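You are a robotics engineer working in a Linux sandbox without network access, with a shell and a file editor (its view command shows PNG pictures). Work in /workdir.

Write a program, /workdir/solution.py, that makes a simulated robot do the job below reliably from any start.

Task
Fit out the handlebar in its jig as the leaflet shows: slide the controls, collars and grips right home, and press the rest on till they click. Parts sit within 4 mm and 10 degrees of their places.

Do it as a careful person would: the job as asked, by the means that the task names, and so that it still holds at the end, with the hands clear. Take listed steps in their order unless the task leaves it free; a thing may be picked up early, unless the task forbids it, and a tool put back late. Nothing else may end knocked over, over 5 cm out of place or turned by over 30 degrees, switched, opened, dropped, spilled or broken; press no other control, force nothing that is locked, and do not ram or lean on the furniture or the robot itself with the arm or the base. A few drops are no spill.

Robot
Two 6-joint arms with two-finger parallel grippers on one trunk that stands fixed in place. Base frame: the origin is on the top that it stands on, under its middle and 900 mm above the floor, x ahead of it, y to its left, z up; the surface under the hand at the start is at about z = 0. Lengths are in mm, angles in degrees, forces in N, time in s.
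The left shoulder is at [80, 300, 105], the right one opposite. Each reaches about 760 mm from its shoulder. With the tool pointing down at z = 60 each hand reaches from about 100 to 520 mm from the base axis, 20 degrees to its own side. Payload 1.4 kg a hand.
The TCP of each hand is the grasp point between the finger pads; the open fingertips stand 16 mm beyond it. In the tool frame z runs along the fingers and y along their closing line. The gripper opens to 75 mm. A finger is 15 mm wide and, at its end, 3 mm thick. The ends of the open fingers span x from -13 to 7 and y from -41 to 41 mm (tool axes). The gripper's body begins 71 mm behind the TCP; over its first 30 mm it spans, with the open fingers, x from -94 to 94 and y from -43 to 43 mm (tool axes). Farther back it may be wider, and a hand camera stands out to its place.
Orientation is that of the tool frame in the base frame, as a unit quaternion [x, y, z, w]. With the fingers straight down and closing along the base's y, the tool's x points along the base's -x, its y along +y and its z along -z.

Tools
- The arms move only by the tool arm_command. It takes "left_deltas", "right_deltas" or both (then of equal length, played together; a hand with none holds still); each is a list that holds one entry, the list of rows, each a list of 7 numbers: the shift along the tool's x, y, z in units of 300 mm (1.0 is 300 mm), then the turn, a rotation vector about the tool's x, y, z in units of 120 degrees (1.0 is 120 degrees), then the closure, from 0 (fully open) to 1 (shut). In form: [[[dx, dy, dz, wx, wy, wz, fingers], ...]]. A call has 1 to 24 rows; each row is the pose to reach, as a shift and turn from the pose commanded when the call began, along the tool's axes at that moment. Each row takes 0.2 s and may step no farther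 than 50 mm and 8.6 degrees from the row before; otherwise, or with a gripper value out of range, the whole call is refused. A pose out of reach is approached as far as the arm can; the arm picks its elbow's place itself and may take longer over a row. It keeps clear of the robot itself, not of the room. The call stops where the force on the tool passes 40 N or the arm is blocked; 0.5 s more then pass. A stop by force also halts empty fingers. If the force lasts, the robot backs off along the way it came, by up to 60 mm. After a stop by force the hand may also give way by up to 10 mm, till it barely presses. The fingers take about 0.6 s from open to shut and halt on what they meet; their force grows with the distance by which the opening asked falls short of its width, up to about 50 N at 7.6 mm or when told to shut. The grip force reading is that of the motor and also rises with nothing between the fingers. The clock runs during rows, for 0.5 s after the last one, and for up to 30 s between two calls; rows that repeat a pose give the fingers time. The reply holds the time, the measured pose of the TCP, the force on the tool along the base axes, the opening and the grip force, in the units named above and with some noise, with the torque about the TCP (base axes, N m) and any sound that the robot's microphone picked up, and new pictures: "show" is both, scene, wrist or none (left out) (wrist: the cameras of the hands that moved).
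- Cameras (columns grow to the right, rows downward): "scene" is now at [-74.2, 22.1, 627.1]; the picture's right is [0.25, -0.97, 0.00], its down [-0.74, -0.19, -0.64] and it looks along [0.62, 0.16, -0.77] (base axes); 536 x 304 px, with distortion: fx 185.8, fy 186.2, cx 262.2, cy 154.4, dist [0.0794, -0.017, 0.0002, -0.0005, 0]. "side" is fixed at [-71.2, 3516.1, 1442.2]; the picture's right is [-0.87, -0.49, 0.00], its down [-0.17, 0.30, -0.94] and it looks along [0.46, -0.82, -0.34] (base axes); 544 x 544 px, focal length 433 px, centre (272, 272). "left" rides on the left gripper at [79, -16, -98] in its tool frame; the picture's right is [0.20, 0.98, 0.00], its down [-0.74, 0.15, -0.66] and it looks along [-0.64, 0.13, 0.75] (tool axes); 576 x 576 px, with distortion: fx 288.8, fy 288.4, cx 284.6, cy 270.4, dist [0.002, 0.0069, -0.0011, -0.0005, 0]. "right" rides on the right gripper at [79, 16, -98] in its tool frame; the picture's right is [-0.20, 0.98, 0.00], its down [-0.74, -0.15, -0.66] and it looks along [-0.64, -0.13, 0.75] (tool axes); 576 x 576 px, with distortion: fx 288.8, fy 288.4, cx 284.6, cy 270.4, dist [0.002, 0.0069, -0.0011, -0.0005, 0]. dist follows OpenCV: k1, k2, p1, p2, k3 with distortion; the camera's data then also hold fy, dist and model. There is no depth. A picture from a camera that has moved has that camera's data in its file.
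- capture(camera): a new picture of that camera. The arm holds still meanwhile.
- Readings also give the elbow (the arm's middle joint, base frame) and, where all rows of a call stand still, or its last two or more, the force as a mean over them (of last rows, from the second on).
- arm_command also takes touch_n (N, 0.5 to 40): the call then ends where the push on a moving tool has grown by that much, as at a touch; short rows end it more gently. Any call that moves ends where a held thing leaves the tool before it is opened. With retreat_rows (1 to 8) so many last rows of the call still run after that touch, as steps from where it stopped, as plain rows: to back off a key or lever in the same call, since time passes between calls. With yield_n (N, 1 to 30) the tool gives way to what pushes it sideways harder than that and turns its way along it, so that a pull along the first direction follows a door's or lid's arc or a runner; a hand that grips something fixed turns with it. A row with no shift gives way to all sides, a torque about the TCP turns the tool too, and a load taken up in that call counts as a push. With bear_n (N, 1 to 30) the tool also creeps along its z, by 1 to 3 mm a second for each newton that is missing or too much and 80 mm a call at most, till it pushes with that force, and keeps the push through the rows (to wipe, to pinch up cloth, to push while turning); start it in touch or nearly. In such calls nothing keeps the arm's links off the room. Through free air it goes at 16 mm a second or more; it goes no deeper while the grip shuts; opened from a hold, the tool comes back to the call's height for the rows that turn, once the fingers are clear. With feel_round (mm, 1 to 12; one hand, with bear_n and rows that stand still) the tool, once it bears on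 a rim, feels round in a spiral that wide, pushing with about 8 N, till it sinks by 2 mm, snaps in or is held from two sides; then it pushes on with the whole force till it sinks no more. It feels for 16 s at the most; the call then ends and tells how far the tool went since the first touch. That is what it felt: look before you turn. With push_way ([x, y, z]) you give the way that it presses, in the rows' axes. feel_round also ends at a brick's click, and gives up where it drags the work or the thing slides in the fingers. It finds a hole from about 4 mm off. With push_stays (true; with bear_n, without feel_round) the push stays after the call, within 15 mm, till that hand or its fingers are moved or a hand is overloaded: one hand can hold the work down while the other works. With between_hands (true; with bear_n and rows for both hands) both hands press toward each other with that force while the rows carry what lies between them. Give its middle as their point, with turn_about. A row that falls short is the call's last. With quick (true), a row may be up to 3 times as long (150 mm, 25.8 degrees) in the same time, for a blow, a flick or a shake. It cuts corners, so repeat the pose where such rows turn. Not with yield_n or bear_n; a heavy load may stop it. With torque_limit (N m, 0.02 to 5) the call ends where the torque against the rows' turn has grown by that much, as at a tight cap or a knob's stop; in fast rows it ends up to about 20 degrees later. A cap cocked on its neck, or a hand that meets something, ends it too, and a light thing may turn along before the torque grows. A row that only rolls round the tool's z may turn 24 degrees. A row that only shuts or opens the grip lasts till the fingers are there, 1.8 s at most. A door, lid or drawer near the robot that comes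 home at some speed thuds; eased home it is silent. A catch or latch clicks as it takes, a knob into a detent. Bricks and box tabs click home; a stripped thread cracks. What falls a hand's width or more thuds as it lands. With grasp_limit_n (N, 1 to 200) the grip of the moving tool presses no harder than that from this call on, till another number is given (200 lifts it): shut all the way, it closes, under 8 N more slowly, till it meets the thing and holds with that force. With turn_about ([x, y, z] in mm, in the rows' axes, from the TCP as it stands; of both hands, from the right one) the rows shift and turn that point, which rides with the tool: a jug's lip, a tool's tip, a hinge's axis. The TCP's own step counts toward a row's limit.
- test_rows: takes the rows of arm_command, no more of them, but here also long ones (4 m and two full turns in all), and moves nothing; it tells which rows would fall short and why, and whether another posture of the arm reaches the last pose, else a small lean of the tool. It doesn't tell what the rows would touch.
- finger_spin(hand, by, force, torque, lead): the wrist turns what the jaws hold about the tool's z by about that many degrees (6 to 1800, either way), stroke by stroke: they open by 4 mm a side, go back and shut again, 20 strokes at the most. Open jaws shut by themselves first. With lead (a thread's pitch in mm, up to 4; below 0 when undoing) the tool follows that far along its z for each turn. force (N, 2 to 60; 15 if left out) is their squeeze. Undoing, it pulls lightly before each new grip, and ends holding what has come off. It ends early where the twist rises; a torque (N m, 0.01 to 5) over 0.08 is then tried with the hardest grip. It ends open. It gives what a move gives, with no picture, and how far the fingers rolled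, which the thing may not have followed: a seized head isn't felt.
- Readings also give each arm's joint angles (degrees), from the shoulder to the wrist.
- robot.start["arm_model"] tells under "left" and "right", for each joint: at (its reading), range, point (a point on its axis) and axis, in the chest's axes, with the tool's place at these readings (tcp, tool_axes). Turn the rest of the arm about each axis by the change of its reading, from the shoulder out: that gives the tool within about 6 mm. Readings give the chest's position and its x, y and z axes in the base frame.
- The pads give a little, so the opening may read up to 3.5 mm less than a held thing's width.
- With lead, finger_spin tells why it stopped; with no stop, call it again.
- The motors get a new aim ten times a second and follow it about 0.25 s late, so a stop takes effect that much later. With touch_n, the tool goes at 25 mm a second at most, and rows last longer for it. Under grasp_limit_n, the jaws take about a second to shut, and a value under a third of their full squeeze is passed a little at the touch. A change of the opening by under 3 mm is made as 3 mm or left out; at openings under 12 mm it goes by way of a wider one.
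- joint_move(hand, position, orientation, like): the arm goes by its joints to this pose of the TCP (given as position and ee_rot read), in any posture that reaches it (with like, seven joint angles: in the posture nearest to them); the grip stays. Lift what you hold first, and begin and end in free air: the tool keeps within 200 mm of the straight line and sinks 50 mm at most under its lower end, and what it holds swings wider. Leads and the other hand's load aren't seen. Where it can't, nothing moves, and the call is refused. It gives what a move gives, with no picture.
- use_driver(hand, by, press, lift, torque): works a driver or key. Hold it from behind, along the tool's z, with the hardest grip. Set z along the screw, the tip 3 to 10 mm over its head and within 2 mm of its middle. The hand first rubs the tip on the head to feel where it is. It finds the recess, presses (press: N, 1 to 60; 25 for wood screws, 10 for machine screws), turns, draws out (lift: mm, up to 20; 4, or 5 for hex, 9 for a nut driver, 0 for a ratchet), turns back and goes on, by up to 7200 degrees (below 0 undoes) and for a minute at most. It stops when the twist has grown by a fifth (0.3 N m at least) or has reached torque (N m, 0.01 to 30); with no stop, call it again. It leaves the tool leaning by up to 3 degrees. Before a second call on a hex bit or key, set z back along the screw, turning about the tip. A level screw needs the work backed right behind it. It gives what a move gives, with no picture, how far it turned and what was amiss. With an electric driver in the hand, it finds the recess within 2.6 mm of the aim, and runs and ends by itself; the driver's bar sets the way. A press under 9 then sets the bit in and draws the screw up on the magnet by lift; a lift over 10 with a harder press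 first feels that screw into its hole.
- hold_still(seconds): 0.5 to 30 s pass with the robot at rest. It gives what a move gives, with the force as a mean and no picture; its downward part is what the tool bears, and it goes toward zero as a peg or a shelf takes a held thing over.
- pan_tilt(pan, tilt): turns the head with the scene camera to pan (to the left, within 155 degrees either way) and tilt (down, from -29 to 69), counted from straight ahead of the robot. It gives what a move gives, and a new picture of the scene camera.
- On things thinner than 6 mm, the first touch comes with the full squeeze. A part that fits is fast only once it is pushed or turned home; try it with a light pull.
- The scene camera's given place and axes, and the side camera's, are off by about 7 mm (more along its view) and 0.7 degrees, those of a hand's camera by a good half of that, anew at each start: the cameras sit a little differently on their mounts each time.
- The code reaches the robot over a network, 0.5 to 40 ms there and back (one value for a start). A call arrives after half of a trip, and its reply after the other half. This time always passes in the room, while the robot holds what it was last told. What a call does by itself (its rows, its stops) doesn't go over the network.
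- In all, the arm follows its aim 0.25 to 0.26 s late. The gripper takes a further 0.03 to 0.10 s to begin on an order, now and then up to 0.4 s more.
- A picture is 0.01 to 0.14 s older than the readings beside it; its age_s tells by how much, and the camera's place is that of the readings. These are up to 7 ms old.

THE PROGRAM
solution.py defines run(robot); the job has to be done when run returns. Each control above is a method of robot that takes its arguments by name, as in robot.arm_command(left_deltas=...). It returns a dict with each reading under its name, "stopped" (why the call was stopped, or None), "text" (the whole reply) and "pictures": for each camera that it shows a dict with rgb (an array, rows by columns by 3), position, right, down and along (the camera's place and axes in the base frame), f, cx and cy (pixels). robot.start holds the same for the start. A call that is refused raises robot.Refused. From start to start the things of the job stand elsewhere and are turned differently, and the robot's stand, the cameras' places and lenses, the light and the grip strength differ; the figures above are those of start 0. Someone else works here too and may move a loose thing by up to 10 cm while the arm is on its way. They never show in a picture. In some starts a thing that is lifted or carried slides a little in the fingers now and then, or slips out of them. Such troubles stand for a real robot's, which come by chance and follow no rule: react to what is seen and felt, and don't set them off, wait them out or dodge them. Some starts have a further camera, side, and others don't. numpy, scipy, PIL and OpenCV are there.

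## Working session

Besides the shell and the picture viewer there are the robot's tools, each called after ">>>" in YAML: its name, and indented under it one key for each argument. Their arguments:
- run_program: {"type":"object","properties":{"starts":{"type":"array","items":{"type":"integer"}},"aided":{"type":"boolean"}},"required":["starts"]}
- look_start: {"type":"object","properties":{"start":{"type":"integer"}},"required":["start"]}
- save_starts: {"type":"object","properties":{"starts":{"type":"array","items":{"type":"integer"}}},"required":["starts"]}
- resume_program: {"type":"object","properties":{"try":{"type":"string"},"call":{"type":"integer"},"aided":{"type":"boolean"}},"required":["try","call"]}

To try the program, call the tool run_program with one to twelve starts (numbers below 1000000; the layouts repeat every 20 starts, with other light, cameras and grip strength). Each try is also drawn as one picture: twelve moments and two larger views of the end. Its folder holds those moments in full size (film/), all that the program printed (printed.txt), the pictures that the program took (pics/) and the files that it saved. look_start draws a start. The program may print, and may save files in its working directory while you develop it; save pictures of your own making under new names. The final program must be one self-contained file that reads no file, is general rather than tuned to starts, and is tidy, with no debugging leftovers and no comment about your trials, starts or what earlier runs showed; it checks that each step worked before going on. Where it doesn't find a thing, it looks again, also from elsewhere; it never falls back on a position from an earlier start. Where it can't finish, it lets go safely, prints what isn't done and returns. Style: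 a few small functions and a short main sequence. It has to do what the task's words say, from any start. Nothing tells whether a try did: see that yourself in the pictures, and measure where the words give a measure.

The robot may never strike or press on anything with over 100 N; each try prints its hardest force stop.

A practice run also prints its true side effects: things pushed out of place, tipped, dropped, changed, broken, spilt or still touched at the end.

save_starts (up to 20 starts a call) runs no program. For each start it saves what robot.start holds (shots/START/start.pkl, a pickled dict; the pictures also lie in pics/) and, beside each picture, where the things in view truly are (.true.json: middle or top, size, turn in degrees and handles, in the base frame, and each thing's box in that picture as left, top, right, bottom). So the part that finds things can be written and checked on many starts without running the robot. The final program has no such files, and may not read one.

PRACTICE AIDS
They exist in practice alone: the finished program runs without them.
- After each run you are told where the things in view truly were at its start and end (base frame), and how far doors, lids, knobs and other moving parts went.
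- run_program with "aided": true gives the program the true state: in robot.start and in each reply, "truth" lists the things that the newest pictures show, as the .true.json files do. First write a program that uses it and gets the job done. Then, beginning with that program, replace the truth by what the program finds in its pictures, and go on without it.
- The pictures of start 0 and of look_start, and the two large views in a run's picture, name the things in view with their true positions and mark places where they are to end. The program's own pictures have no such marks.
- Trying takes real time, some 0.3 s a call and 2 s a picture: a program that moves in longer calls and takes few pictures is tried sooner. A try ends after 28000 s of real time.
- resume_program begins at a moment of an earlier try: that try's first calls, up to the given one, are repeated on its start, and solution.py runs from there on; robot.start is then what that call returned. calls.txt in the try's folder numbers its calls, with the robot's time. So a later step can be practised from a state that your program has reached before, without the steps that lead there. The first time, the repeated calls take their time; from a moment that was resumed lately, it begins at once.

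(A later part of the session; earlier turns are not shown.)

```bash
cd /workdir; cat src/f_job.py src/g_main.py
```

```text
# ---------------------------------------------------------------- moving among the things

HOVER = 32           # height over its hold from which the hand comes down on a part
LOOKOUTS = [(-25, 170, 81, -75, 30), (-30, 100, 111, -10, 22), (-20, 230, 96, 0, 20), (-15, 300, 55, -10, 15)]


def station(arm, x, y, z, yaw, lean):
    """A pose of the tool; y and yaw count toward the arm's own side."""
    return pose((x, y * arm.outward, z)) @ pointing(yaw * arm.outward, lean)


def obstacles(parts, but):
    return cKDTree(np.concatenate([carry(T, shape.skin) for shape, T in scenery(parts, but)]))


def before_leaflet(points):
    return AHEAD + (points[..., 2] - MAT) / 5 - points[..., 0]


def motor_gap(arm, T):
    """The gap between the leaflet and the motor that stands out from the wrist, away from the arm's foot."""
    away = (carry(T, WRIST) - carry(arm.base, arm.foot[:3, 3])) * (1, 1, 0)
    motor = carry(T, WRIST) + 54 * unit(away - away @ T[:3, 2] * T[:3, 2])
    return before_leaflet(motor) - 36 if LEAFLET[0] - 30 < motor[1] < LEAFLET[1] + 30 else np.inf


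def clearances(arm, tools, opening, tree):
    """For each tool pose the least gap, up to 20 mm, between the hand with what it holds and anything else.

    The place of the hand's body is less surely known than that of the fingers, so it keeps a margin.
    """
    solids = hand(opening) + [(CAMERA, arm.mount)] + ([(arm.held.shape, arm.hold)] if arm.held else [])
    points = np.concatenate([carry(T, shape.skin[::5 if shape is PALM else 2]) for shape, T in solids])
    margins, points = 3 * (points[:, 2] < -60), np.array([carry(T, points) for T in tools])
    gaps = tree.query(points, distance_upper_bound=24)[0] - margins, points[..., 2] - MAT, before_leaflet(points)
    return np.minimum(np.min(gaps, axis=(0, 2)), [motor_gap(arm, T) for T in tools]).clip(max=20)


def travel(arm, goal, parts):
    """Takes the tool to the goal by the first way that is clear: direct, or up, over and down."""
    def over(q, height, ahead):
        T = arm.tool(q)
        return arm.joints(pose((min(T[0, 3], ahead), T[1, 3], max(T[2, 3], height)), T[:3, :3]), q)
    end, tree, ways = arm.joints(goal), obstacles(parts, arm.held), []
    for height, ahead in [(height, x) for height in (MAT, -20, 20, 50, 80, 110) for x in (AHEAD, 70)]:
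        stops = [arm.q, over(arm.q, height, ahead), over(end, height, ahead), end]
        path = np.concatenate([arm.line(first, last) for first, last in zip(stops, stops[1:])])
        tools = np.array([arm.tool(q) for q in path])
        gaps = clearances(arm, tools, max(arm.opening, arm.asked), tree)
        wanted = np.min([gaps[i] + norm(tools[:, :3, 3] - tools[i, :3, 3], axis=1) / 4 for i in (0, -1)], 0).clip(max=18)
        ways.append((np.maximum(wanted - 1 - gaps, 0).sum(), gaps, path))
        if ways[-1][0] == 0:
            break
    _, gaps, path = min(ways, key=lambda way: way[0])
    if gaps.min() < min(gaps[0], gaps[-1], 8) - 3:
        raise Setback("there is no clear way for the hand")
    arm.follow(path, np.where(gaps < 17, 12, 30))


def withdraw(arm):
    arm.move(shifted(arm.tool(), UP * 25 - arm.tool()[:3, 2] * 15))


def park(arms, parts):
    for arm in arms:
        goal = arm.base @ station(arm, 230, 340, 180, -20, 20)
        if not arm.held and norm(between(arm.tool(), goal)[:3]) > 30:
            travel(arm, goal, parts)


# ---------------------------------------------------------------- finding everything

def locate(arm):
    """Looks for the jig from high up, from one place after another. Returns the view that shows it."""
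    arm.move(arm.base @ station(arm, 230, 300, 190, 0, 20), pace=25)
    for y in (50, 170, -40, 290):
        arm.move(arm.base @ station(arm, 215, y, 205, -20, 25), pace=30)
        view = View(arm)
        find_jig(arm, view)
        if arm.located:
            see_jig(arm, view, [])
            return view
    raise Setback("the jig is not to be seen")


def tour(arm, parts, aside=0):
    views = [] if arm.located else [locate(arm)]
    for x, y, *rest in LOOKOUTS:
        travel(arm, station(arm, x + aside, y + aside, *rest), parts)
        views.append(look(arm, parts))
    park([arm], parts)
    return views


def survey(arms, parts):
    """Finds the parts whose places aren't known, the coloured ones first; for any that is missing it looks again."""
    views = []
    for aside in (0, 35):
        views += [view for arm in arms for view in tour(arm, parts, aside)]
        for part in sorted(parts, key=lambda part: np.ptp(part.colours[0]) < 0.1):
            if part.pose is None and not find(part, views, parts, 0) and aside:
                find(part, views, parts, 180)
        if all(part.pose is not None for part in parts):
            return


# ---------------------------------------------------------------- picking

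def plan_hold(arm, part, parts):
    """The hold, its width and the part's final pose that leave the most room at both ends, and a view of the part."""
    def room(T, away, opening):
        leeway = min(arm.leeway(T), arm.leeway(shifted(T, away))) - 2
        return min(leeway, clearances(arm, [T, shifted(T, away)], opening, tree).min()) if leeway > 0 else 0

    def in_view(T, at):
        eye = inv(T @ arm.mount)
        blockers = [(shape, eye @ there) for shape, there in scenery(parts, part)]
        return 1.1 - hidden(carry(eye @ at, part.shape.skin[::5]), blockers).mean()
    tree, plans, part.pose = obstacles(parts, part), [], part.levelled()
    for rank, (hold, width) in enumerate(choices := part.choices()):
        start = part.pose @ hold
        first = min(room(start, UP * HOVER, gape(width, 16)), 7)
        first *= in_view(shifted(start, UP * HOVER), part.pose) * in_view(start, part.pose)
        for spin in range(0, 360, 30) if part.round and first > 0 else [0]:
            home = part.home @ turn("z", spin)
            second = min(room(home @ hold, -part.way * (part.entry + 15), gape(width, 8)), 5)
            if first > 0 and second > 0:
                strain = min(arm.leeway(home @ hold, part.way * 28 * part.clicks) - 5, 0) / 3
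                view = in_view(home @ hold, home) ** 3 * (0.5 if spin else 1)
                plans.append((np.log(first * second * view) + strain - rank / len(choices) / 2, hold, width, home))
    if not plans:
        part.pose = part.pose if part.engaged() else None
        raise Setback(f"there is no room to take the {part.name}")
    return max(plans, key=lambda plan: plan[0])[1:]


def reach_for(arm, part, parts):
    """Brings the fingers round the part. They come down only once they are seen to be right above it."""
    hold, arm.width, part.home = plan_hold(arm, part, parts)
    arm.work, arm.asked = part, gape(arm.width, 16)
    travel(arm, shifted(part.pose @ hold, UP * HOVER), parts)
    for _ in range(3):
        if not see_part(arm, part, part.unsure(7, 10), parts) and not part.engaged():
            part.pose = None
            raise Setback(f"the {part.name} is not where it was")
        above = shifted(part.pose @ hold, UP * HOVER)
        off = norm(between(arm.tool(), above)[:3])
        if off > 2.5:
            arm.move(above, pace=6)
        if off < 10:
            break
    for attempt in range(3):
        arm.move(part.pose @ hold, pace=6, shake=1.3 * (attempt > 1 or part.round))
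        see_part(arm, part, part.unsure(2.5, 3), parts)
        if norm(between(arm.tool(), part.pose @ hold)[:3]) < (1.4 if part.round else 2):
            break
    return hold


def pick(arm, part, parts):
    hold = reach_for(arm, part, parts)
    arm.grip(arm.width - 2.5 if part.soft else 0)
    if not -5 < arm.opening - arm.width < 1.6:
        raise Setback(f"the fingers missed the {part.name}")
    arm.held, arm.hold = part, inv(arm.tool()) @ part.pose
    arm.hold[1, 3] = inv(hold)[1, 3]
    if not part.engaged():
        part.taken_at = part.pose
        arm.move(shifted(arm.tool(), UP * HOVER))
    look(arm, parts)


def back_up(arm, part, parts):
    """Sets the shut fingertips against the back of a part that only lacks its click."""
    hold = reach_for(arm, part, parts)
    if not part.engaged():
        raise Setback(f"the {part.name} has come off")
    play({arm: arm.course(arm.way_to(shifted(part.pose @ hold, 7 * part.way)), 2)}, wait=2)


# ---------------------------------------------------------------- fitting

def align(arm, target, parts):
    """Brings the held part to the target in free air, by eye."""
    part = arm.held
    for attempt in range(4):
        arm.move(target @ inv(arm.hold), pace=6, shake=1.5 * (attempt > 0))
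        look(arm, parts)
        miss = carry(part.pose, part.nose) - carry(target, part.nose)
        if norm(np.cross(miss, part.way)) < 1 and norm(between(part.pose, target)[3:]) < 0.035:
            return


def pushing(arm, target, force, pace, shake=0.0):
    """The course that takes the held part toward the target, pushing with this force."""
    return {arm: arm.course(arm.way_to(target @ inv(arm.hold)), pace, force, shake)}


def thread(arm, part, parts):
    """Puts the held part over the bar's end. Later tries feel their way down across the end, a little to each side."""
    aim = np.array([(0, 0, 1.5, -1.5, 3, -3)[part.tries % 6], 0, -0.8 * (part.shape in (COLLAR, GRIP, CAP))])
    on, sweep = shifted(part.before_home(max(part.entry - 6, 0)), aim), UP * 4 * (part.tries > 0)
    align(arm, shifted(part.before_home(part.entry + 7), aim + sweep), parts)
    if part.tries:
        play(pushing(arm, shifted(on, sweep), 2 * part.way, 6))
        play(pushing(arm, shifted(on, -sweep), 2 * part.way, 0.7))
    play(pushing(arm, on, 2 * part.way, 6, shake=1.6), wait=2)
    if part.clicks:
        play(pushing(arm, shifted(part.home, -2 * UP), 2.5 * part.way - 1.5 * UP, 3, shake=1.5), wait=2)


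def insert(arm, part, parts):
    """Dips an edge of the held part past the socket's rim, draws it against the rim's wall and sets the part level.

    Then it tugs the part aside, which takes it off the rim if it isn't in.
    """
    def dipped(edge):
        slope, nose = np.minimum(1.5 / foot, 0.12) * edge, carry(part.home, part.nose)
        return pose(nose + UP * (RIM - 1.5)) @ twist((0, 0, 0, -slope[1], slope[0], 0)) @ pose(-nose) @ part.home

    def room(edge):
        T = shifted(dipped(edge), UP * 6) @ inv(arm.hold)
        return min(arm.leeway(T) - 3, clearances(arm, [T], arm.opening, tree)[0])
    foot, tree = part.shape.skin[part.shape.skin[:, 2] < part.nose[2] + 0.1, :2].max(0), obstacles(parts, part)
    back, aside = unit(arm.tool()[:2, :2].T)
    edges = [-1.4 * back, 1.4 * back] if part.round else [(1, 1), (1, -1), (-1, 1), (-1, -1)]
    edge = sorted(edges, key=room, reverse=True)[part.tries % len(edges)]
    T, wall = dipped(edge), np.r_[edge, 0] * (-1 if part.shape is COVER else 1)
    align(arm, shifted(T, UP * 11 - 2.5 * wall), parts)
    draw(arm, T, wall)
    play(pushing(arm, part.before_home(1.2), wall - 4 * UP, 3, shake=1.6))
    aside = np.r_[aside, 0] * np.copysign(1, aside @ wall[:2])
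    play(pushing(arm, shifted(part.before_home(1.2), 3 * aside), 1.5 * aside - 2.5 * UP, 3, shake=1.5), wait=1)


def draw(arm, T, wall):
    play(pushing(arm, shifted(T, -2.5 * wall), -2 * UP, 3), wait=1)
    play(pushing(arm, shifted(T, wall), 2.2 * wall - 3.5 * UP, 4, shake=1.5))


def has_caught(part, view):
    """Whether the held part is on the bar, or has stayed in its fitting; the view tells little along its ray."""
    if not part.clicks:
        return part.shortfall() < part.entry - 3.5
    miss, ray = part.pose[:3, 3] - part.before_home(1.3)[:3, 3], unit(part.pose[:3, 3] - view.camera[:3, 3])
    return norm(np.cross(miss, ray)) < 2.8 and abs(miss @ ray) < 6


def engage(arm, part, parts):
    """Gets the held part on the bar or into its socket."""
    part.caught = False
    travel(arm, part.before_home(part.entry + 20) @ inv(arm.hold), parts)
    look(arm, parts)
    for _ in range(6):
        (thread if part.on_bar else insert)(arm, part, parts)
        part.tries += 1
        part.caught = has_caught(part, look(arm, parts))
        if part.engaged():
            return
        part.caught = False
    raise Setback(f"the {part.name} does not go on")


def slide(arm, part, parts):
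    """Slides the held part along the bar till it is home, pushing harder where it sticks."""
    force = 2
    while force < 13:
        left = part.shortfall()
        goal = max(left - (14 if left > part.entry - 10 else 48), 0)
        force = force if goal else max(force, 5)
        play(pushing(arm, part.before_home(goal), force * part.way, 8, shake=1.5 * (force > 2)), wait=2)
        look(arm, parts)
        if not goal and part.shortfall() < 1.8:
            return
        if not goal or part.shortfall() > (left + goal) / 2:
            force += 2.5
    if not part.seated():
        raise Setback(f"the {part.name} sticks on the bar")


def clicked(step):
    return sum(part.heard for part in step) >= sum(part.clicks for part in step)


def bear(arms, force):
    """Pushes the held parts on from where the joints stand. The arms stop by themselves at what they can't bear."""
    with suppress(Setback):
        play({arm: arm.course([arm.q], 6 if force else 15, force * arm.work.way) for arm in arms}, wait=2)


def press(arms, step):
    """Presses the held parts harder and harder till they click, and lets the arms unbend again."""
    for force in (11, 16, 21, 26, 31, 36):
        if not clicked(step):
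            bear(arms, force)
    bear(arms, 0)
    bear(arms, 0)


def let_go(arm, part, parts):
    """Opens the fingers, draws back, and looks where the part sits."""
    arm.release()
    withdraw(arm)
    see_part(arm, part, part.unsure(2.5, 3), parts)


def fit(arms, step, parts):
    """Fits the parts of a step, one for each of these arms, going on from wherever they are."""
    for arm, part in zip(arms, step):
        if not arm.held:
            (back_up if part.clicks and part.engaged() else pick)(arm, part, parts)
        if not part.engaged():
            engage(arm, part, parts)
    if step[0].clicks:
        press(arms, step)
    else:
        slide(arms[0], step[0], parts)
    for arm, part in zip(arms, step):
        part.pose = part.home
        let_go(arm, part, parts)
    if not (clicked(step) and all(part.seated() for part in step)):
        raise Setback(f"the {step[0].name} is not home")
    for part in step:
        part.pose, part.fitted = part.at_rest(), True


def straighten(arm, part, parts):
    """Turns the brake lever back up in the play of its ring, with a light grip that leaves it home."""
    hold, arm.width = part.holds[0]
    arm.work, arm.asked = None, gape(arm.width, 16)
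    travel(arm, shifted(part.pose @ hold, UP * HOVER), parts)
    for height in (HOVER, 0, 0):
        look(arm, parts)
        arm.move(shifted(part.pose @ hold, UP * height), pace=6)
    arm.grip(0, newtons=7)
    play({arm: arm.course(arm.way_to(turn("y", -5) @ arm.tool()), 1, np.array([-2, 0, -1]), shake=1.2)}, wait=1)
    arm.release()
    withdraw(arm)


# ---------------------------------------------------------------- the job

def hand_for(part, arms):
    """The arm that holds the part, else the one at its end of the bar, else the one on whose side it lies."""
    side = -part.way[1] if part.on_bar else carry(inv(arms[0].base), part.pose[:3, 3])[1]
    return max(arms, key=lambda arm: (arm.held is part, arm.outward * side))


def recover(arm, parts):
    """Frees the hand after a setback. It keeps hold of a part, and stays where that part is already on."""
    arm.stand()
    if arm.held:
        with suppress(Setback):
            look(arm, parts)
    if not arm.held:
        arm.grip(max(arm.asked, gape(arm.width, 10)))
    if not (arm.held and arm.held.engaged()):
        withdraw(arm)


def persist(arms, step, parts):
    """Does one step, and after a setback goes on from how things stand."""
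    team = []
    for _ in range(6):
        try:
            for arm in team:
                recover(arm, parts)
            if any(part.pose is None for part in step):
                park(arms, parts)
                survey([arm for arm in arms if not arm.held], parts)
            if any(part.pose is None for part in step):
                break
            team = [hand_for(part, arms) for part in step]
            park([arm for arm in arms if arm not in team], parts)
            return fit(team, step, parts)
        except Setback as setback:
            print(f"Setback: {setback}.")
    raise Setback(f"the {step[0].name} could not be {'found' if step[0].pose is None else 'fitted'}")


def put_away(arm, parts):
    """Frees the hand of a part that could not be fitted: it stays on the jig, or goes back to where it lay."""
    recover(arm, parts)
    if arm.held and not arm.held.engaged():
        travel(arm, shifted(arm.held.taken_at, UP * HOVER) @ inv(arm.hold), parts)
        align(arm, shifted(arm.held.taken_at, UP * 15), parts)
        arm.move(arm.held.taken_at @ inv(arm.hold), pace=4)
    if arm.held:
        arm.release()
        withdraw(arm)


def run(robot):
    arms, parts = [Arm(robot, side) for side in ("right", "left")], leaflet()
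    try:
        survey(arms, parts)
        for step in steps(parts):
            persist(arms, step, parts)
        park(arms[:1], parts)
        straighten(arms[1], next(part for part in parts if part.shape is BRAKE), parts)
    except Setback as setback:
        print(f"Giving up: {setback}.")
        for arm in arms:
            with suppress(Setback):
                put_away(arm, parts)
    with suppress(Setback):
        park(arms, parts)
    missing = [part.name for part in parts if not part.fitted]
    print("Not fitted: " + ", ".join(missing) if missing else "All parts are fitted.")
```

```bash
cd /workdir; cat dev/hooks.py; cat dev/full.py; cat dev/e7.py; cat dev/ed.py; cat /tmp/mc1.txt | head -60
```

```text
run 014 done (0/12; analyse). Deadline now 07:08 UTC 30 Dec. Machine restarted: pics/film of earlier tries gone
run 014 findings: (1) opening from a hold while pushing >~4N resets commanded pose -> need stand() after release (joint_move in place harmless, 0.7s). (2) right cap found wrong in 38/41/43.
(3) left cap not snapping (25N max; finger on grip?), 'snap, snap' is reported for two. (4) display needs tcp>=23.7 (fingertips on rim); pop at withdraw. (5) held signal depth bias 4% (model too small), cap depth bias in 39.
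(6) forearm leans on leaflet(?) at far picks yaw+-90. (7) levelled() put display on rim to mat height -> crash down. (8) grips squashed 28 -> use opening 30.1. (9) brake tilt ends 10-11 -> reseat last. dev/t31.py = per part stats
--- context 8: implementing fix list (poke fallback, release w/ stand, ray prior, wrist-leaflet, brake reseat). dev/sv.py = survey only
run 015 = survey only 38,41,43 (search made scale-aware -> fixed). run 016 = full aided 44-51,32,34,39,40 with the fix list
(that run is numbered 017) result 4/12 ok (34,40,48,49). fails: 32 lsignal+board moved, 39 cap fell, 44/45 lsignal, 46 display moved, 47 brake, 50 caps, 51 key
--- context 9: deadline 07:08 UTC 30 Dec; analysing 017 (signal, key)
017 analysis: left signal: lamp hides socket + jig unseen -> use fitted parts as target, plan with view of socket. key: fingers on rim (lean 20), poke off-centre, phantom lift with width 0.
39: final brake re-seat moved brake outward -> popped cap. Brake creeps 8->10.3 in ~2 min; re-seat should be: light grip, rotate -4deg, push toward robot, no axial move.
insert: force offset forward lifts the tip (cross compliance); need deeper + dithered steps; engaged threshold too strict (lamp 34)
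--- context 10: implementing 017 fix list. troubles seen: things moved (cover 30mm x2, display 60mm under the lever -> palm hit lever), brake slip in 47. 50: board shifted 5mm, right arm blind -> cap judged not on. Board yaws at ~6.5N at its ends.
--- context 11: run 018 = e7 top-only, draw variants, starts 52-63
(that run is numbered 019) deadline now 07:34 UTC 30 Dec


# ================= dev hooks
import pickle, time, traceback
np.set_printoptions(precision=1, suppress=True, linewidth=220)
LOG = open('log.txt', 'w'); REC = []; FITS = []; CALL = [0]; LAST = {'r': {}}; ARMS = {}; TRUTH = {}
_print = print
def log(*a): _print(f'[{CALL[0]}]', *a, file=LOG, flush=True)
SHAPES = {id(v): k for k, v in list(globals().items()) if isinstance(v, Shape)}; SHAPES.update({id(v): k for k, v in FINGERS.items()})
class Spy:
    def __init__(s, robot): s.robot, s.start, s.Refused = robot, robot.start, robot.Refused
    def __getattr__(s, name):
        def call(**kw):
            CALL[0] += 1
            t = time.time(); r = getattr(s.robot, name)(**kw); LAST['r'] = r; r['wall'] = (t, time.time())
            r['aims'] = {k: (a.aim.copy(), a.sag.copy()) for k, a in ARMS.items()}
            REC.append((name, kw, {k: ({c: {a: b for a, b in p.items() if a != 'rgb'} for c, p in v.items()} if k == 'pictures' else v) for k, v in r.items()}))
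            extra = [l for l in r['text'].split('\n') if l.strip() and not l.startswith(('time', 'left_', 'right_', 'chest', 'head pan', 'left joints', 'right joints', 'stops so far'))]
            if extra or name != 'arm_command': log('TEXT', name[:5], ' | '.join(extra)[:130], 'F', r['left_force'], r['right_force'])
            if CALL[0] % 100 == 0: dump()
            return r
        return call
_init = Arm.__init__
def init(s, robot, side): _init(s, robot, side); ARMS[side] = s
Arm.__init__ = init
_fit = Picture.fit
def fit_(s, group, guess, spread, others):
    out = _fit(s, group, guess, spread, others); nm = lambda g: [(SHAPES.get(id(a), 'GRIP'), T) for a, T in g]
    if not LAST.get('finding'): FITS.append(dict(call=CALL[0], group=nm(group), guess=guess, spread=spread, others=nm(others), out=out))
    return out
Picture.fit = fit_
def v6(T):
    v = between(np.eye(4), T); return np.r_[v[:3], np.degrees(v[3:])]
def truth(part):
    key = part.name.split()[-1]
    c = [t for t in LAST['r'].get('truth') or [] if key in t['name'] and (key not in ('grip', 'display') or t['name'].split()[-1] == key)]
    c.sort(key=lambda t: norm(np.array(t['centre']) - [250, 70, 94] - part.pose[:3, 3]))
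    if not c: return ''
    sk = carry(part.pose, part.shape.skin); mid = (sk.min(0) + sk.max(0)) / 2
    return f"true-est {np.array(c[0]['centre']) - [250, 70, 94] - mid} yaw {c[0]['yaw']} tilt {c[0]['tilt']}"
def tell(arm, part, tag):
    qs = ' '.join(('j' if f['group'][0][0] == 'JIG' else '') + '%d' % (100 * f['out'][2]) for f in FITS[-5:] if f['call'] == CALL[0])
    rel = np.r_[part.pose[:3, 3] - part.home[:3, 3], v6(pose(R=part.pose[:3, :3] @ part.home[:3, :3].T))[3:]]
    log(f"{tag} {part.name} q {qs} rel", rel, 'tcp', carry(inv(part.pose), arm.tool()[:3, 3]), 'f', arm.force, 'op', arm.opening, truth(part))
def wrap(name, after=None, before=None):
    f = globals()[name]
    def g(*a, **k):
        if before: before(*a, **k)
        try: out = f(*a, **k)
        except Setback as e: log('SETBACK in', name, e); raise
        if after: after(out, *a, **k)
        return out
    globals()[name] = g
wrap('see_held', lambda out, arm, *a: tell(arm, arm.held, 'held'))
wrap('see_part', lambda out, arm, part, *a: tell(arm, part, 'seen' if out else 'UNSEEN'))
def found(out, part, *a):
    LAST['finding'] = False
    if not out: return log('MISSING', part.name)
    e = min((part.pose[:2, 3] - np.subtract(v, (250, 70)) for k, v in KNOWN.items() if k == part.name or 'signal' in k and 'signal' in part.name), key=norm)
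    log('found', part.name, e, round((heading(part.pose) - heading(part.home) + 180) % 360 - 180))
wrap('find', found, lambda *a: LAST.update(finding=True))
wrap('plan_hold', lambda out, arm, part, parts: log('PLAN', part.name, arm.side, 't', LAST['r'].get('time'), 'lean', round(np.degrees(np.arccos(-out[0][2, 2]))), 'yaw', [round(np.degrees(np.arctan2(-T[0, 1], T[1, 1]))) for T in (part.pose @ out[0], out[2] @ out[0])], out[1]))
for _n in ('pick', 'thread', 'slide', 'press', 'let_go', 'insert', 'recover', 'survey', 'park', 'inspect', 'put_away', 'back_up', 'straighten'):
    if _n in globals(): wrap(_n, None, None if _n == 'park' else lambda *a, _n=_n: log('>>', _n))
def print(*a):
    log('PRINT', *a)
    if not str(a[0]).startswith('Setback'): _print(*a)
def dump():
    pickle.dump(dict(rec=REC, fits=FITS), open('rec.pkl', 'wb'))
KNOWN = {'light switch': (386, 102), 'bell': (378, 212), 'throttle': (320, -200), 'brake lever': (290, 292), 'right collar': (240, -204), 'left collar': (240, 308), 'right grip': (382, -254),
         'left grip': (382, 358), 'right end cap': (240, -252), 'left end cap': (240, 356), 'display': (378, 158), 'cover': (308, -276), 'key': (360, -174), 'lamp': (379, 267), 'right signal': (336, -142), 'left signal': (388, -142)}
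main = globals().get('run')
def run(robot):
    t0 = time.process_time()
    try: experiment(Spy(robot))
    except Exception: log(traceback.format_exc()); _print(traceback.format_exc()[-200:])
    log('END cpu', time.process_time() - t0, 'time', LAST['r'].get('time')); dump()
def which(robot): return int(round(robot.start['left_position'][2] * 10 + robot.start['right_position'][2] * 10))
def experiment(robot): main(robot)
VAR = [2]; OFF = [np.zeros(3)]
_draw = draw
def draw(arm, T, wall):
    if VAR[0] == 0:
        play(pushing(arm, shifted(T, -2.5 * wall), -UP, 3), wait=1)
        play(pushing(arm, shifted(T, wall), 2.2 * wall - 2 * UP, 4, shake=1.5))
    elif VAR[0] == 1:
        play(pushing(arm, shifted(T, -2.5 * wall), -2 * UP, 3), wait=1)
        for s in (-1, 0.7, 2.2): play(pushing(arm, shifted(T, s * wall), -3.2 * UP, 3, shake=1.5))
    else: _draw(arm, T, wall)
_align = align
def align(arm, target, parts):
    _align(arm, target, parts); arm.hold = inv(arm.tool()) @ shifted(arm.tool() @ arm.hold, OFF[0])
_has = has_caught
def has_caught(part, view):
    c = _has(part, view); miss, ray = part.pose[:3, 3] - part.before_home(1.3)[:3, 3], unit(part.pose[:3, 3] - view.camera[:3, 3])
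    side = unit(np.cross(ray, UP))
    log('TRY', part.name, '|', VAR[0], int(c), part.tries, part.heard, '%.1f %.1f %.1f' % (miss @ ray, miss @ side, miss @ np.cross(side, ray)), '|', OFF[0][:2], truth(part), 'z', part.pose[2, 3].round(1))
    return c
def experiment(robot):
    arms, parts = [Arm(robot, side) for side in ("right", "left")], leaflet()
    survey(arms, parts); n = which(robot); rng = np.random.default_rng(n)
    for i, part in enumerate(parts[10:]):
        try:
            arm = hand_for(part, arms); park([a for a in arms if a is not arm], parts)
            pick(arm, part, parts)
            travel(arm, part.before_home(part.entry + 20) @ inv(arm.hold), parts); look(arm, parts)
            a = rng.uniform(0, 7); OFF[0] = 1.2 * np.array([np.cos(a), np.sin(a), 0])
            for k in range(3):
                VAR[0] = (n + i + k) % 3
                insert(arm, part, parts); has_caught(part, look(arm, parts))
                if part.heard > 0: part.caught = True; break
                arm.move(shifted(arm.tool(), UP * 12), pace=4)
        except Setback as e:
            log('SETBACK trial', e)
            with suppress(Setback): recover(arm, parts)
        VAR[0], OFF[0] = 2, np.zeros(3)
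        try: persist(arms, [part], parts)
        except Setback as e:
            print(e)
            for arm in arms:
                with suppress(Setback): put_away(arm, parts)
    park(arms, parts)
def edit(path, *pairs):
    s=open(path).read()
    for a,b in pairs:
        assert s.count(a)==1,(path,a,s.count(a))
        s=s.replace(a,b)
    open(path,'w').write(s)
def swap(path, first, last, text):
    s=open(path).read(); a=s.index(first); b=s.index(last,a+1) if last else len(s)
    open(path,'w').write(s[:a]+text+s[b:])
display [344. 207.] ['l 0/10 c5']
display [354. 137.] ['-', '-']
display [321. 221.] ['l 0/0 c9']
display [346. 211.] ['l -90/10 c1']
display [385. 206.] ['-', '-']
display [339. 128.] ['-', '-']
display [344. 141.] ['-', '-']
display [349.  79.] ['-', '-']
display [339.  72.] ['l 0/0 c2']
display [344. 155.] ['-', '-']
display [358.  71.] ['l -90/0 c0']
display [352. 117.] ['-', '-']
display [384.  73.] ['-', '-']
display [386. 193.] ['-', '-']
display [368. 187.] ['l -90/10 c7']
display [363.  79.] ['l -90/0 c1']
display [360. 132.] ['l -90/10 c0']
display [378.  64.] ['l -90/0 c0']
display [374. 111.] ['l -90/30 c1']
display [333. 184.] ['l 0/0 c2']
display [383. 116.] ['-', '-']
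display [350. 169.] ['l -90/10 c0']
display [362. 215.] ['l -90/10 c5']
display [306. 195.] ['l 0/0 c5']
display [370.  98.] ['l -90/30 c0']
display [344. 131.] ['-', '-']
display [370. 192.] ['l -90/10 c9']
display [385. 120.] ['-', '-']
display [326. 187.] ['l 0/0 c6']
display [374.  96.] ['l -90/0 c0']
display [327.  85.] ['l 0/0 c0']
display [322. 158.] ['l 0/10 c1']
display [357. 206.] ['l -90/10 c2']
display [337. 215.] ['l -90/10 c0']
display [330.  77.] ['l 0/0 c0']
display [385.  93.] ['-', '-']
display [381. 197.] ['-', '-']
display [343. 137.] ['-', '-']
display [393. 214.] ['-', '-']
display [288. 197.] ['l 0/0 c0']
cover [ 282. -350.] ['r 0/20 c7']
cover [ 263. -301.] ['r 0/20 c7']
cover [ 219. -241.] ['r 0/20 c7']
cover [ 339. -322.] ['r 0/20 c7']
cover [ 296. -331.] ['r 0/20 c7']
cover [ 250. -246.] ['r 0/20 c7']
cover [ 372. -268.] ['r 0/20 c7']
cover [ 351. -251.] ['r 0/20 c7']
cover [ 339. -329.] ['r 0/20 c7']
cover [ 359. -270.] ['r 0/20 c7']
cover [ 345. -244.] ['r 0/20 c7']
cover [ 376. -300.] ['r 0/20 c7']
cover [ 367. -320.] ['r 0/20 c7']
cover [ 239. -229.] ['r 0/20 c7']
cover [ 368. -265.] ['r 0/20 c7']
cover [ 254. -243.] ['r 0/20 c7']
cover [ 337. -240.] ['r 0/20 c7']
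cover [ 268. -317.] ['r 0/20 c7']
cover [ 361. -325.] ['r 0/20 c7']
cover [ 387. -296.] ['r 0/30 c6']
```

```bash
cd /workdir; cat dev/sim.py; cat dev/t59.py; cat dev/t65.py; ls; ls tries | head -30
```

```text
# offline kinematic stand-in: perfect arm, no pictures; checks planning only.  usage: sim.py exp [start]
import pickle,time,sys,os
os.chdir('/tmp')
exec(open('/workdir/dev/core.py').read())
class R:
    start=pickle.load(open('/workdir/shots/%s/start.pkl'%(sys.argv[2] if len(sys.argv)>2 else 0),'rb')); Refused=Exception
_course=Arm.course; ROWS=[0]; N=[0]
def course(s,path,pace,force=np.zeros(3),shake=0):
    c=_course(s,path,pace,force,shake); s.next=np.array(path[-1]); P=[s.chain(a)[0] for a in [s.aim,*c]]; ROWS[0]+=len(c)+5; N[0]+=1+len(c)//22
    st=np.array([between(A,B) for A,B in zip(P,P[1:])]); assert norm(st[:,:3],axis=1).max()<50 and norm(st[:,3:],axis=1).max()<0.15,st
    m=np.degrees(np.minimum(c-s.limits[:,0],s.limits[:,1]-c).min(0))
    if m.min()<0.1: print('   AT LIMIT',m,force)
    if norm(force)==36 and VERB: print('   36N load deg',np.degrees(s.load(s.next,force)),'margin',m)
    if np.ndim(pace) and VERB: print('   travel',s.side,len(c),'rows top',max(s.tool(q)[2,3] for q in path).round(),'to',s.tool(s.next)[:3,3],round(s.leeway(s.tool(s.next))))
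    s.f=norm(force); return c
Arm.course=course; VERB='-v' in sys.argv
def play(courses,wait=0,**o):
    for a,c in courses.items():
        a.aim=c[-1]; a.q=getattr(a,'next',a.q); a.opening=a.asked or max(a.width-1.5,0)
        if a.work and getattr(a,'f',0)>=30 and ('-p' not in sys.argv or not a.width): a.work.heard=1
class View:
    def __init__(s,arm): ROWS[0]+=4; N[0]+=1; s.camera=arm.tool()@arm.mount
    def measure(s,shape,guess,*a): return guess,1
    def shown(s,*a): return 1
def stand(s): ROWS[0]+=4; N[0]+=1; s.aim=s.q
Arm.stand=stand
def see_jig(*a): pass
def has_caught(*a): return True
def find_jig(arm,view): arm.base=pose((-250,-70,TABLE)); arm.located=True
def find(p,*a): p.pose=pose(np.r_[np.subtract(KNOWN[p.name],(250,70)),0],p.home[:3,:3])@p.lying; return True
exec(open('/workdir/dev/hooks.py').read()); exec(open(f'/workdir/dev/{sys.argv[1]}.py').read())
def log(*a):
    if a[0] in('PLAN','SETBACK in'): _print('t%.0f n%d'%(ROWS[0]*0.2,N[0]),*a)
t0=time.time(); experiment(R); print('sim s',ROWS[0]*0.2,'calls',N[0],'cpu',time.time()-t0)
# Monte Carlo: a part is moved by up to 100 mm when its turn comes; can the planner take it?  usage: t59.py n parts...
import pickle,sys; exec(open('/workdir/dev/core.py').read()); np.set_printoptions(precision=1,suppress=True,linewidth=200)
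exec('KNOWN'+open('/workdir/dev/hooks.py').read().split('\nKNOWN')[1].split('\nmain')[0])
class R: start=pickle.load(open('/workdir/shots/0/start.pkl','rb'))
arms=[Arm(R,s) for s in ('right','left')]; rng=np.random.default_rng(1)
for a in arms: a.base=pose((-250,-70,TABLE))
for name in sys.argv[2:]:
    res=[]
    while len(res)<int(sys.argv[1]):
        parts=leaflet(); k=[p.name for p in parts].index(name); part=parts[k]
        for i,p in enumerate(parts): p.pose=p.at_rest() if i<k else pose(np.r_[np.subtract(KNOWN[p.name],(250,70)),0],p.home[:3,:3])@p.lying
        a,r=rng.uniform(0,7),rng.uniform(30,100); part.pose=shifted(part.pose,(r*np.cos(a),r*np.sin(a),0))
        pts=carry(part.pose,part.shape.skin); tree=obstacles(parts,part)
        if tree.query(pts)[0].min()<8 or pts[:,0].max()>170 or (abs(pts[:,1]).min()<45 and pts[:,0].min()<45): continue
        out=[]; T=part.pose
        for arm in sorted(arms,key=lambda a:a is not hand_for(part,arms)):
            part.pose=T
            try:
                hold,w,home=plan_hold(arm,part,parts); out.append('%s %.0f/%.0f c%.0f'%(arm.side[0],(heading(T@hold@turn('y',180))),np.degrees(np.arccos(-hold[2,2])),clearances(arm,[T@hold],gape(w,16),tree)[0])); break
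            except Setback: out.append('-')
        res.append((T[:2,3]+(250,70),out)); print(name,(T[:2,3]+(250,70)).round(),out,flush=True)
import pickle,sys; exec(open('/workdir/dev/core.py').read()); np.set_printoptions(precision=1,suppress=True,linewidth=200)
exec('KNOWN'+open('/workdir/dev/hooks.py').read().split('\nKNOWN')[1].split('\nmain')[0])
class R: start=pickle.load(open('/workdir/shots/0/start.pkl','rb'))
arms=[Arm(R,s) for s in ('right','left')]
for a in arms: a.base=pose((-250,-70,TABLE))
def table(parts,part,tip,width,tag):
    tree=obstacles(parts,part)
    for arm in arms:
        rows=[]
        for lean in (10,15,20,25,30,40):
            o=[]
            for yaw in range(-120,121,15):
                hold=holds(tip,width,[yaw],[lean])[0][0]; A,B=part.pose@hold,part.home@hold
                l1=min(arm.leeway(A),arm.leeway(shifted(A,UP*HOVER))); l2=min(arm.leeway(B),arm.leeway(shifted(B,UP*20)))
                if min(l1,l2)<2: continue
                c1=clearances(arm,[A,shifted(A,UP*HOVER)],gape(width,16),tree).min(); c2=clearances(arm,[B,shifted(B,UP*20)],gape(width,8),tree).min()
                if min(c1,c2)>2.5: o.append('%d:c%.0f/%.0f l%.0f/%.0f'%(yaw,c1,c2,l1,l2))
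            if o: print(tag,arm.side,lean,' '.join(o))
def setup(k):
    parts=leaflet()
    for i,p in enumerate(parts): p.pose=p.at_rest() if i<k else pose(np.r_[np.subtract(KNOWN[p.name],(250,70)),0],p.home[:3,:3])@p.lying
    return parts
parts=setup(12); table(parts,parts[12],(0,0,10),13.6,'key')
parts=setup(14); table(parts,parts[14],(0,0,10),19.2,'near>R'); parts[14].pose,parts[15].pose=parts[15].pose,parts[14].pose; table(parts,parts[14],(0,0,10),19.2,'far>R')
parts=setup(15); table(parts,parts[15],(0,0,10),19.2,'far>L'); parts[15].pose=setup(0)[14].pose; table(parts,parts[15],(0,0,10),19.2,'near>L')
__pycache__
dev
mk.sh
pics
runs
shots
solution.py
src
start0ls: cannot access 'tries': No such file or directory
```

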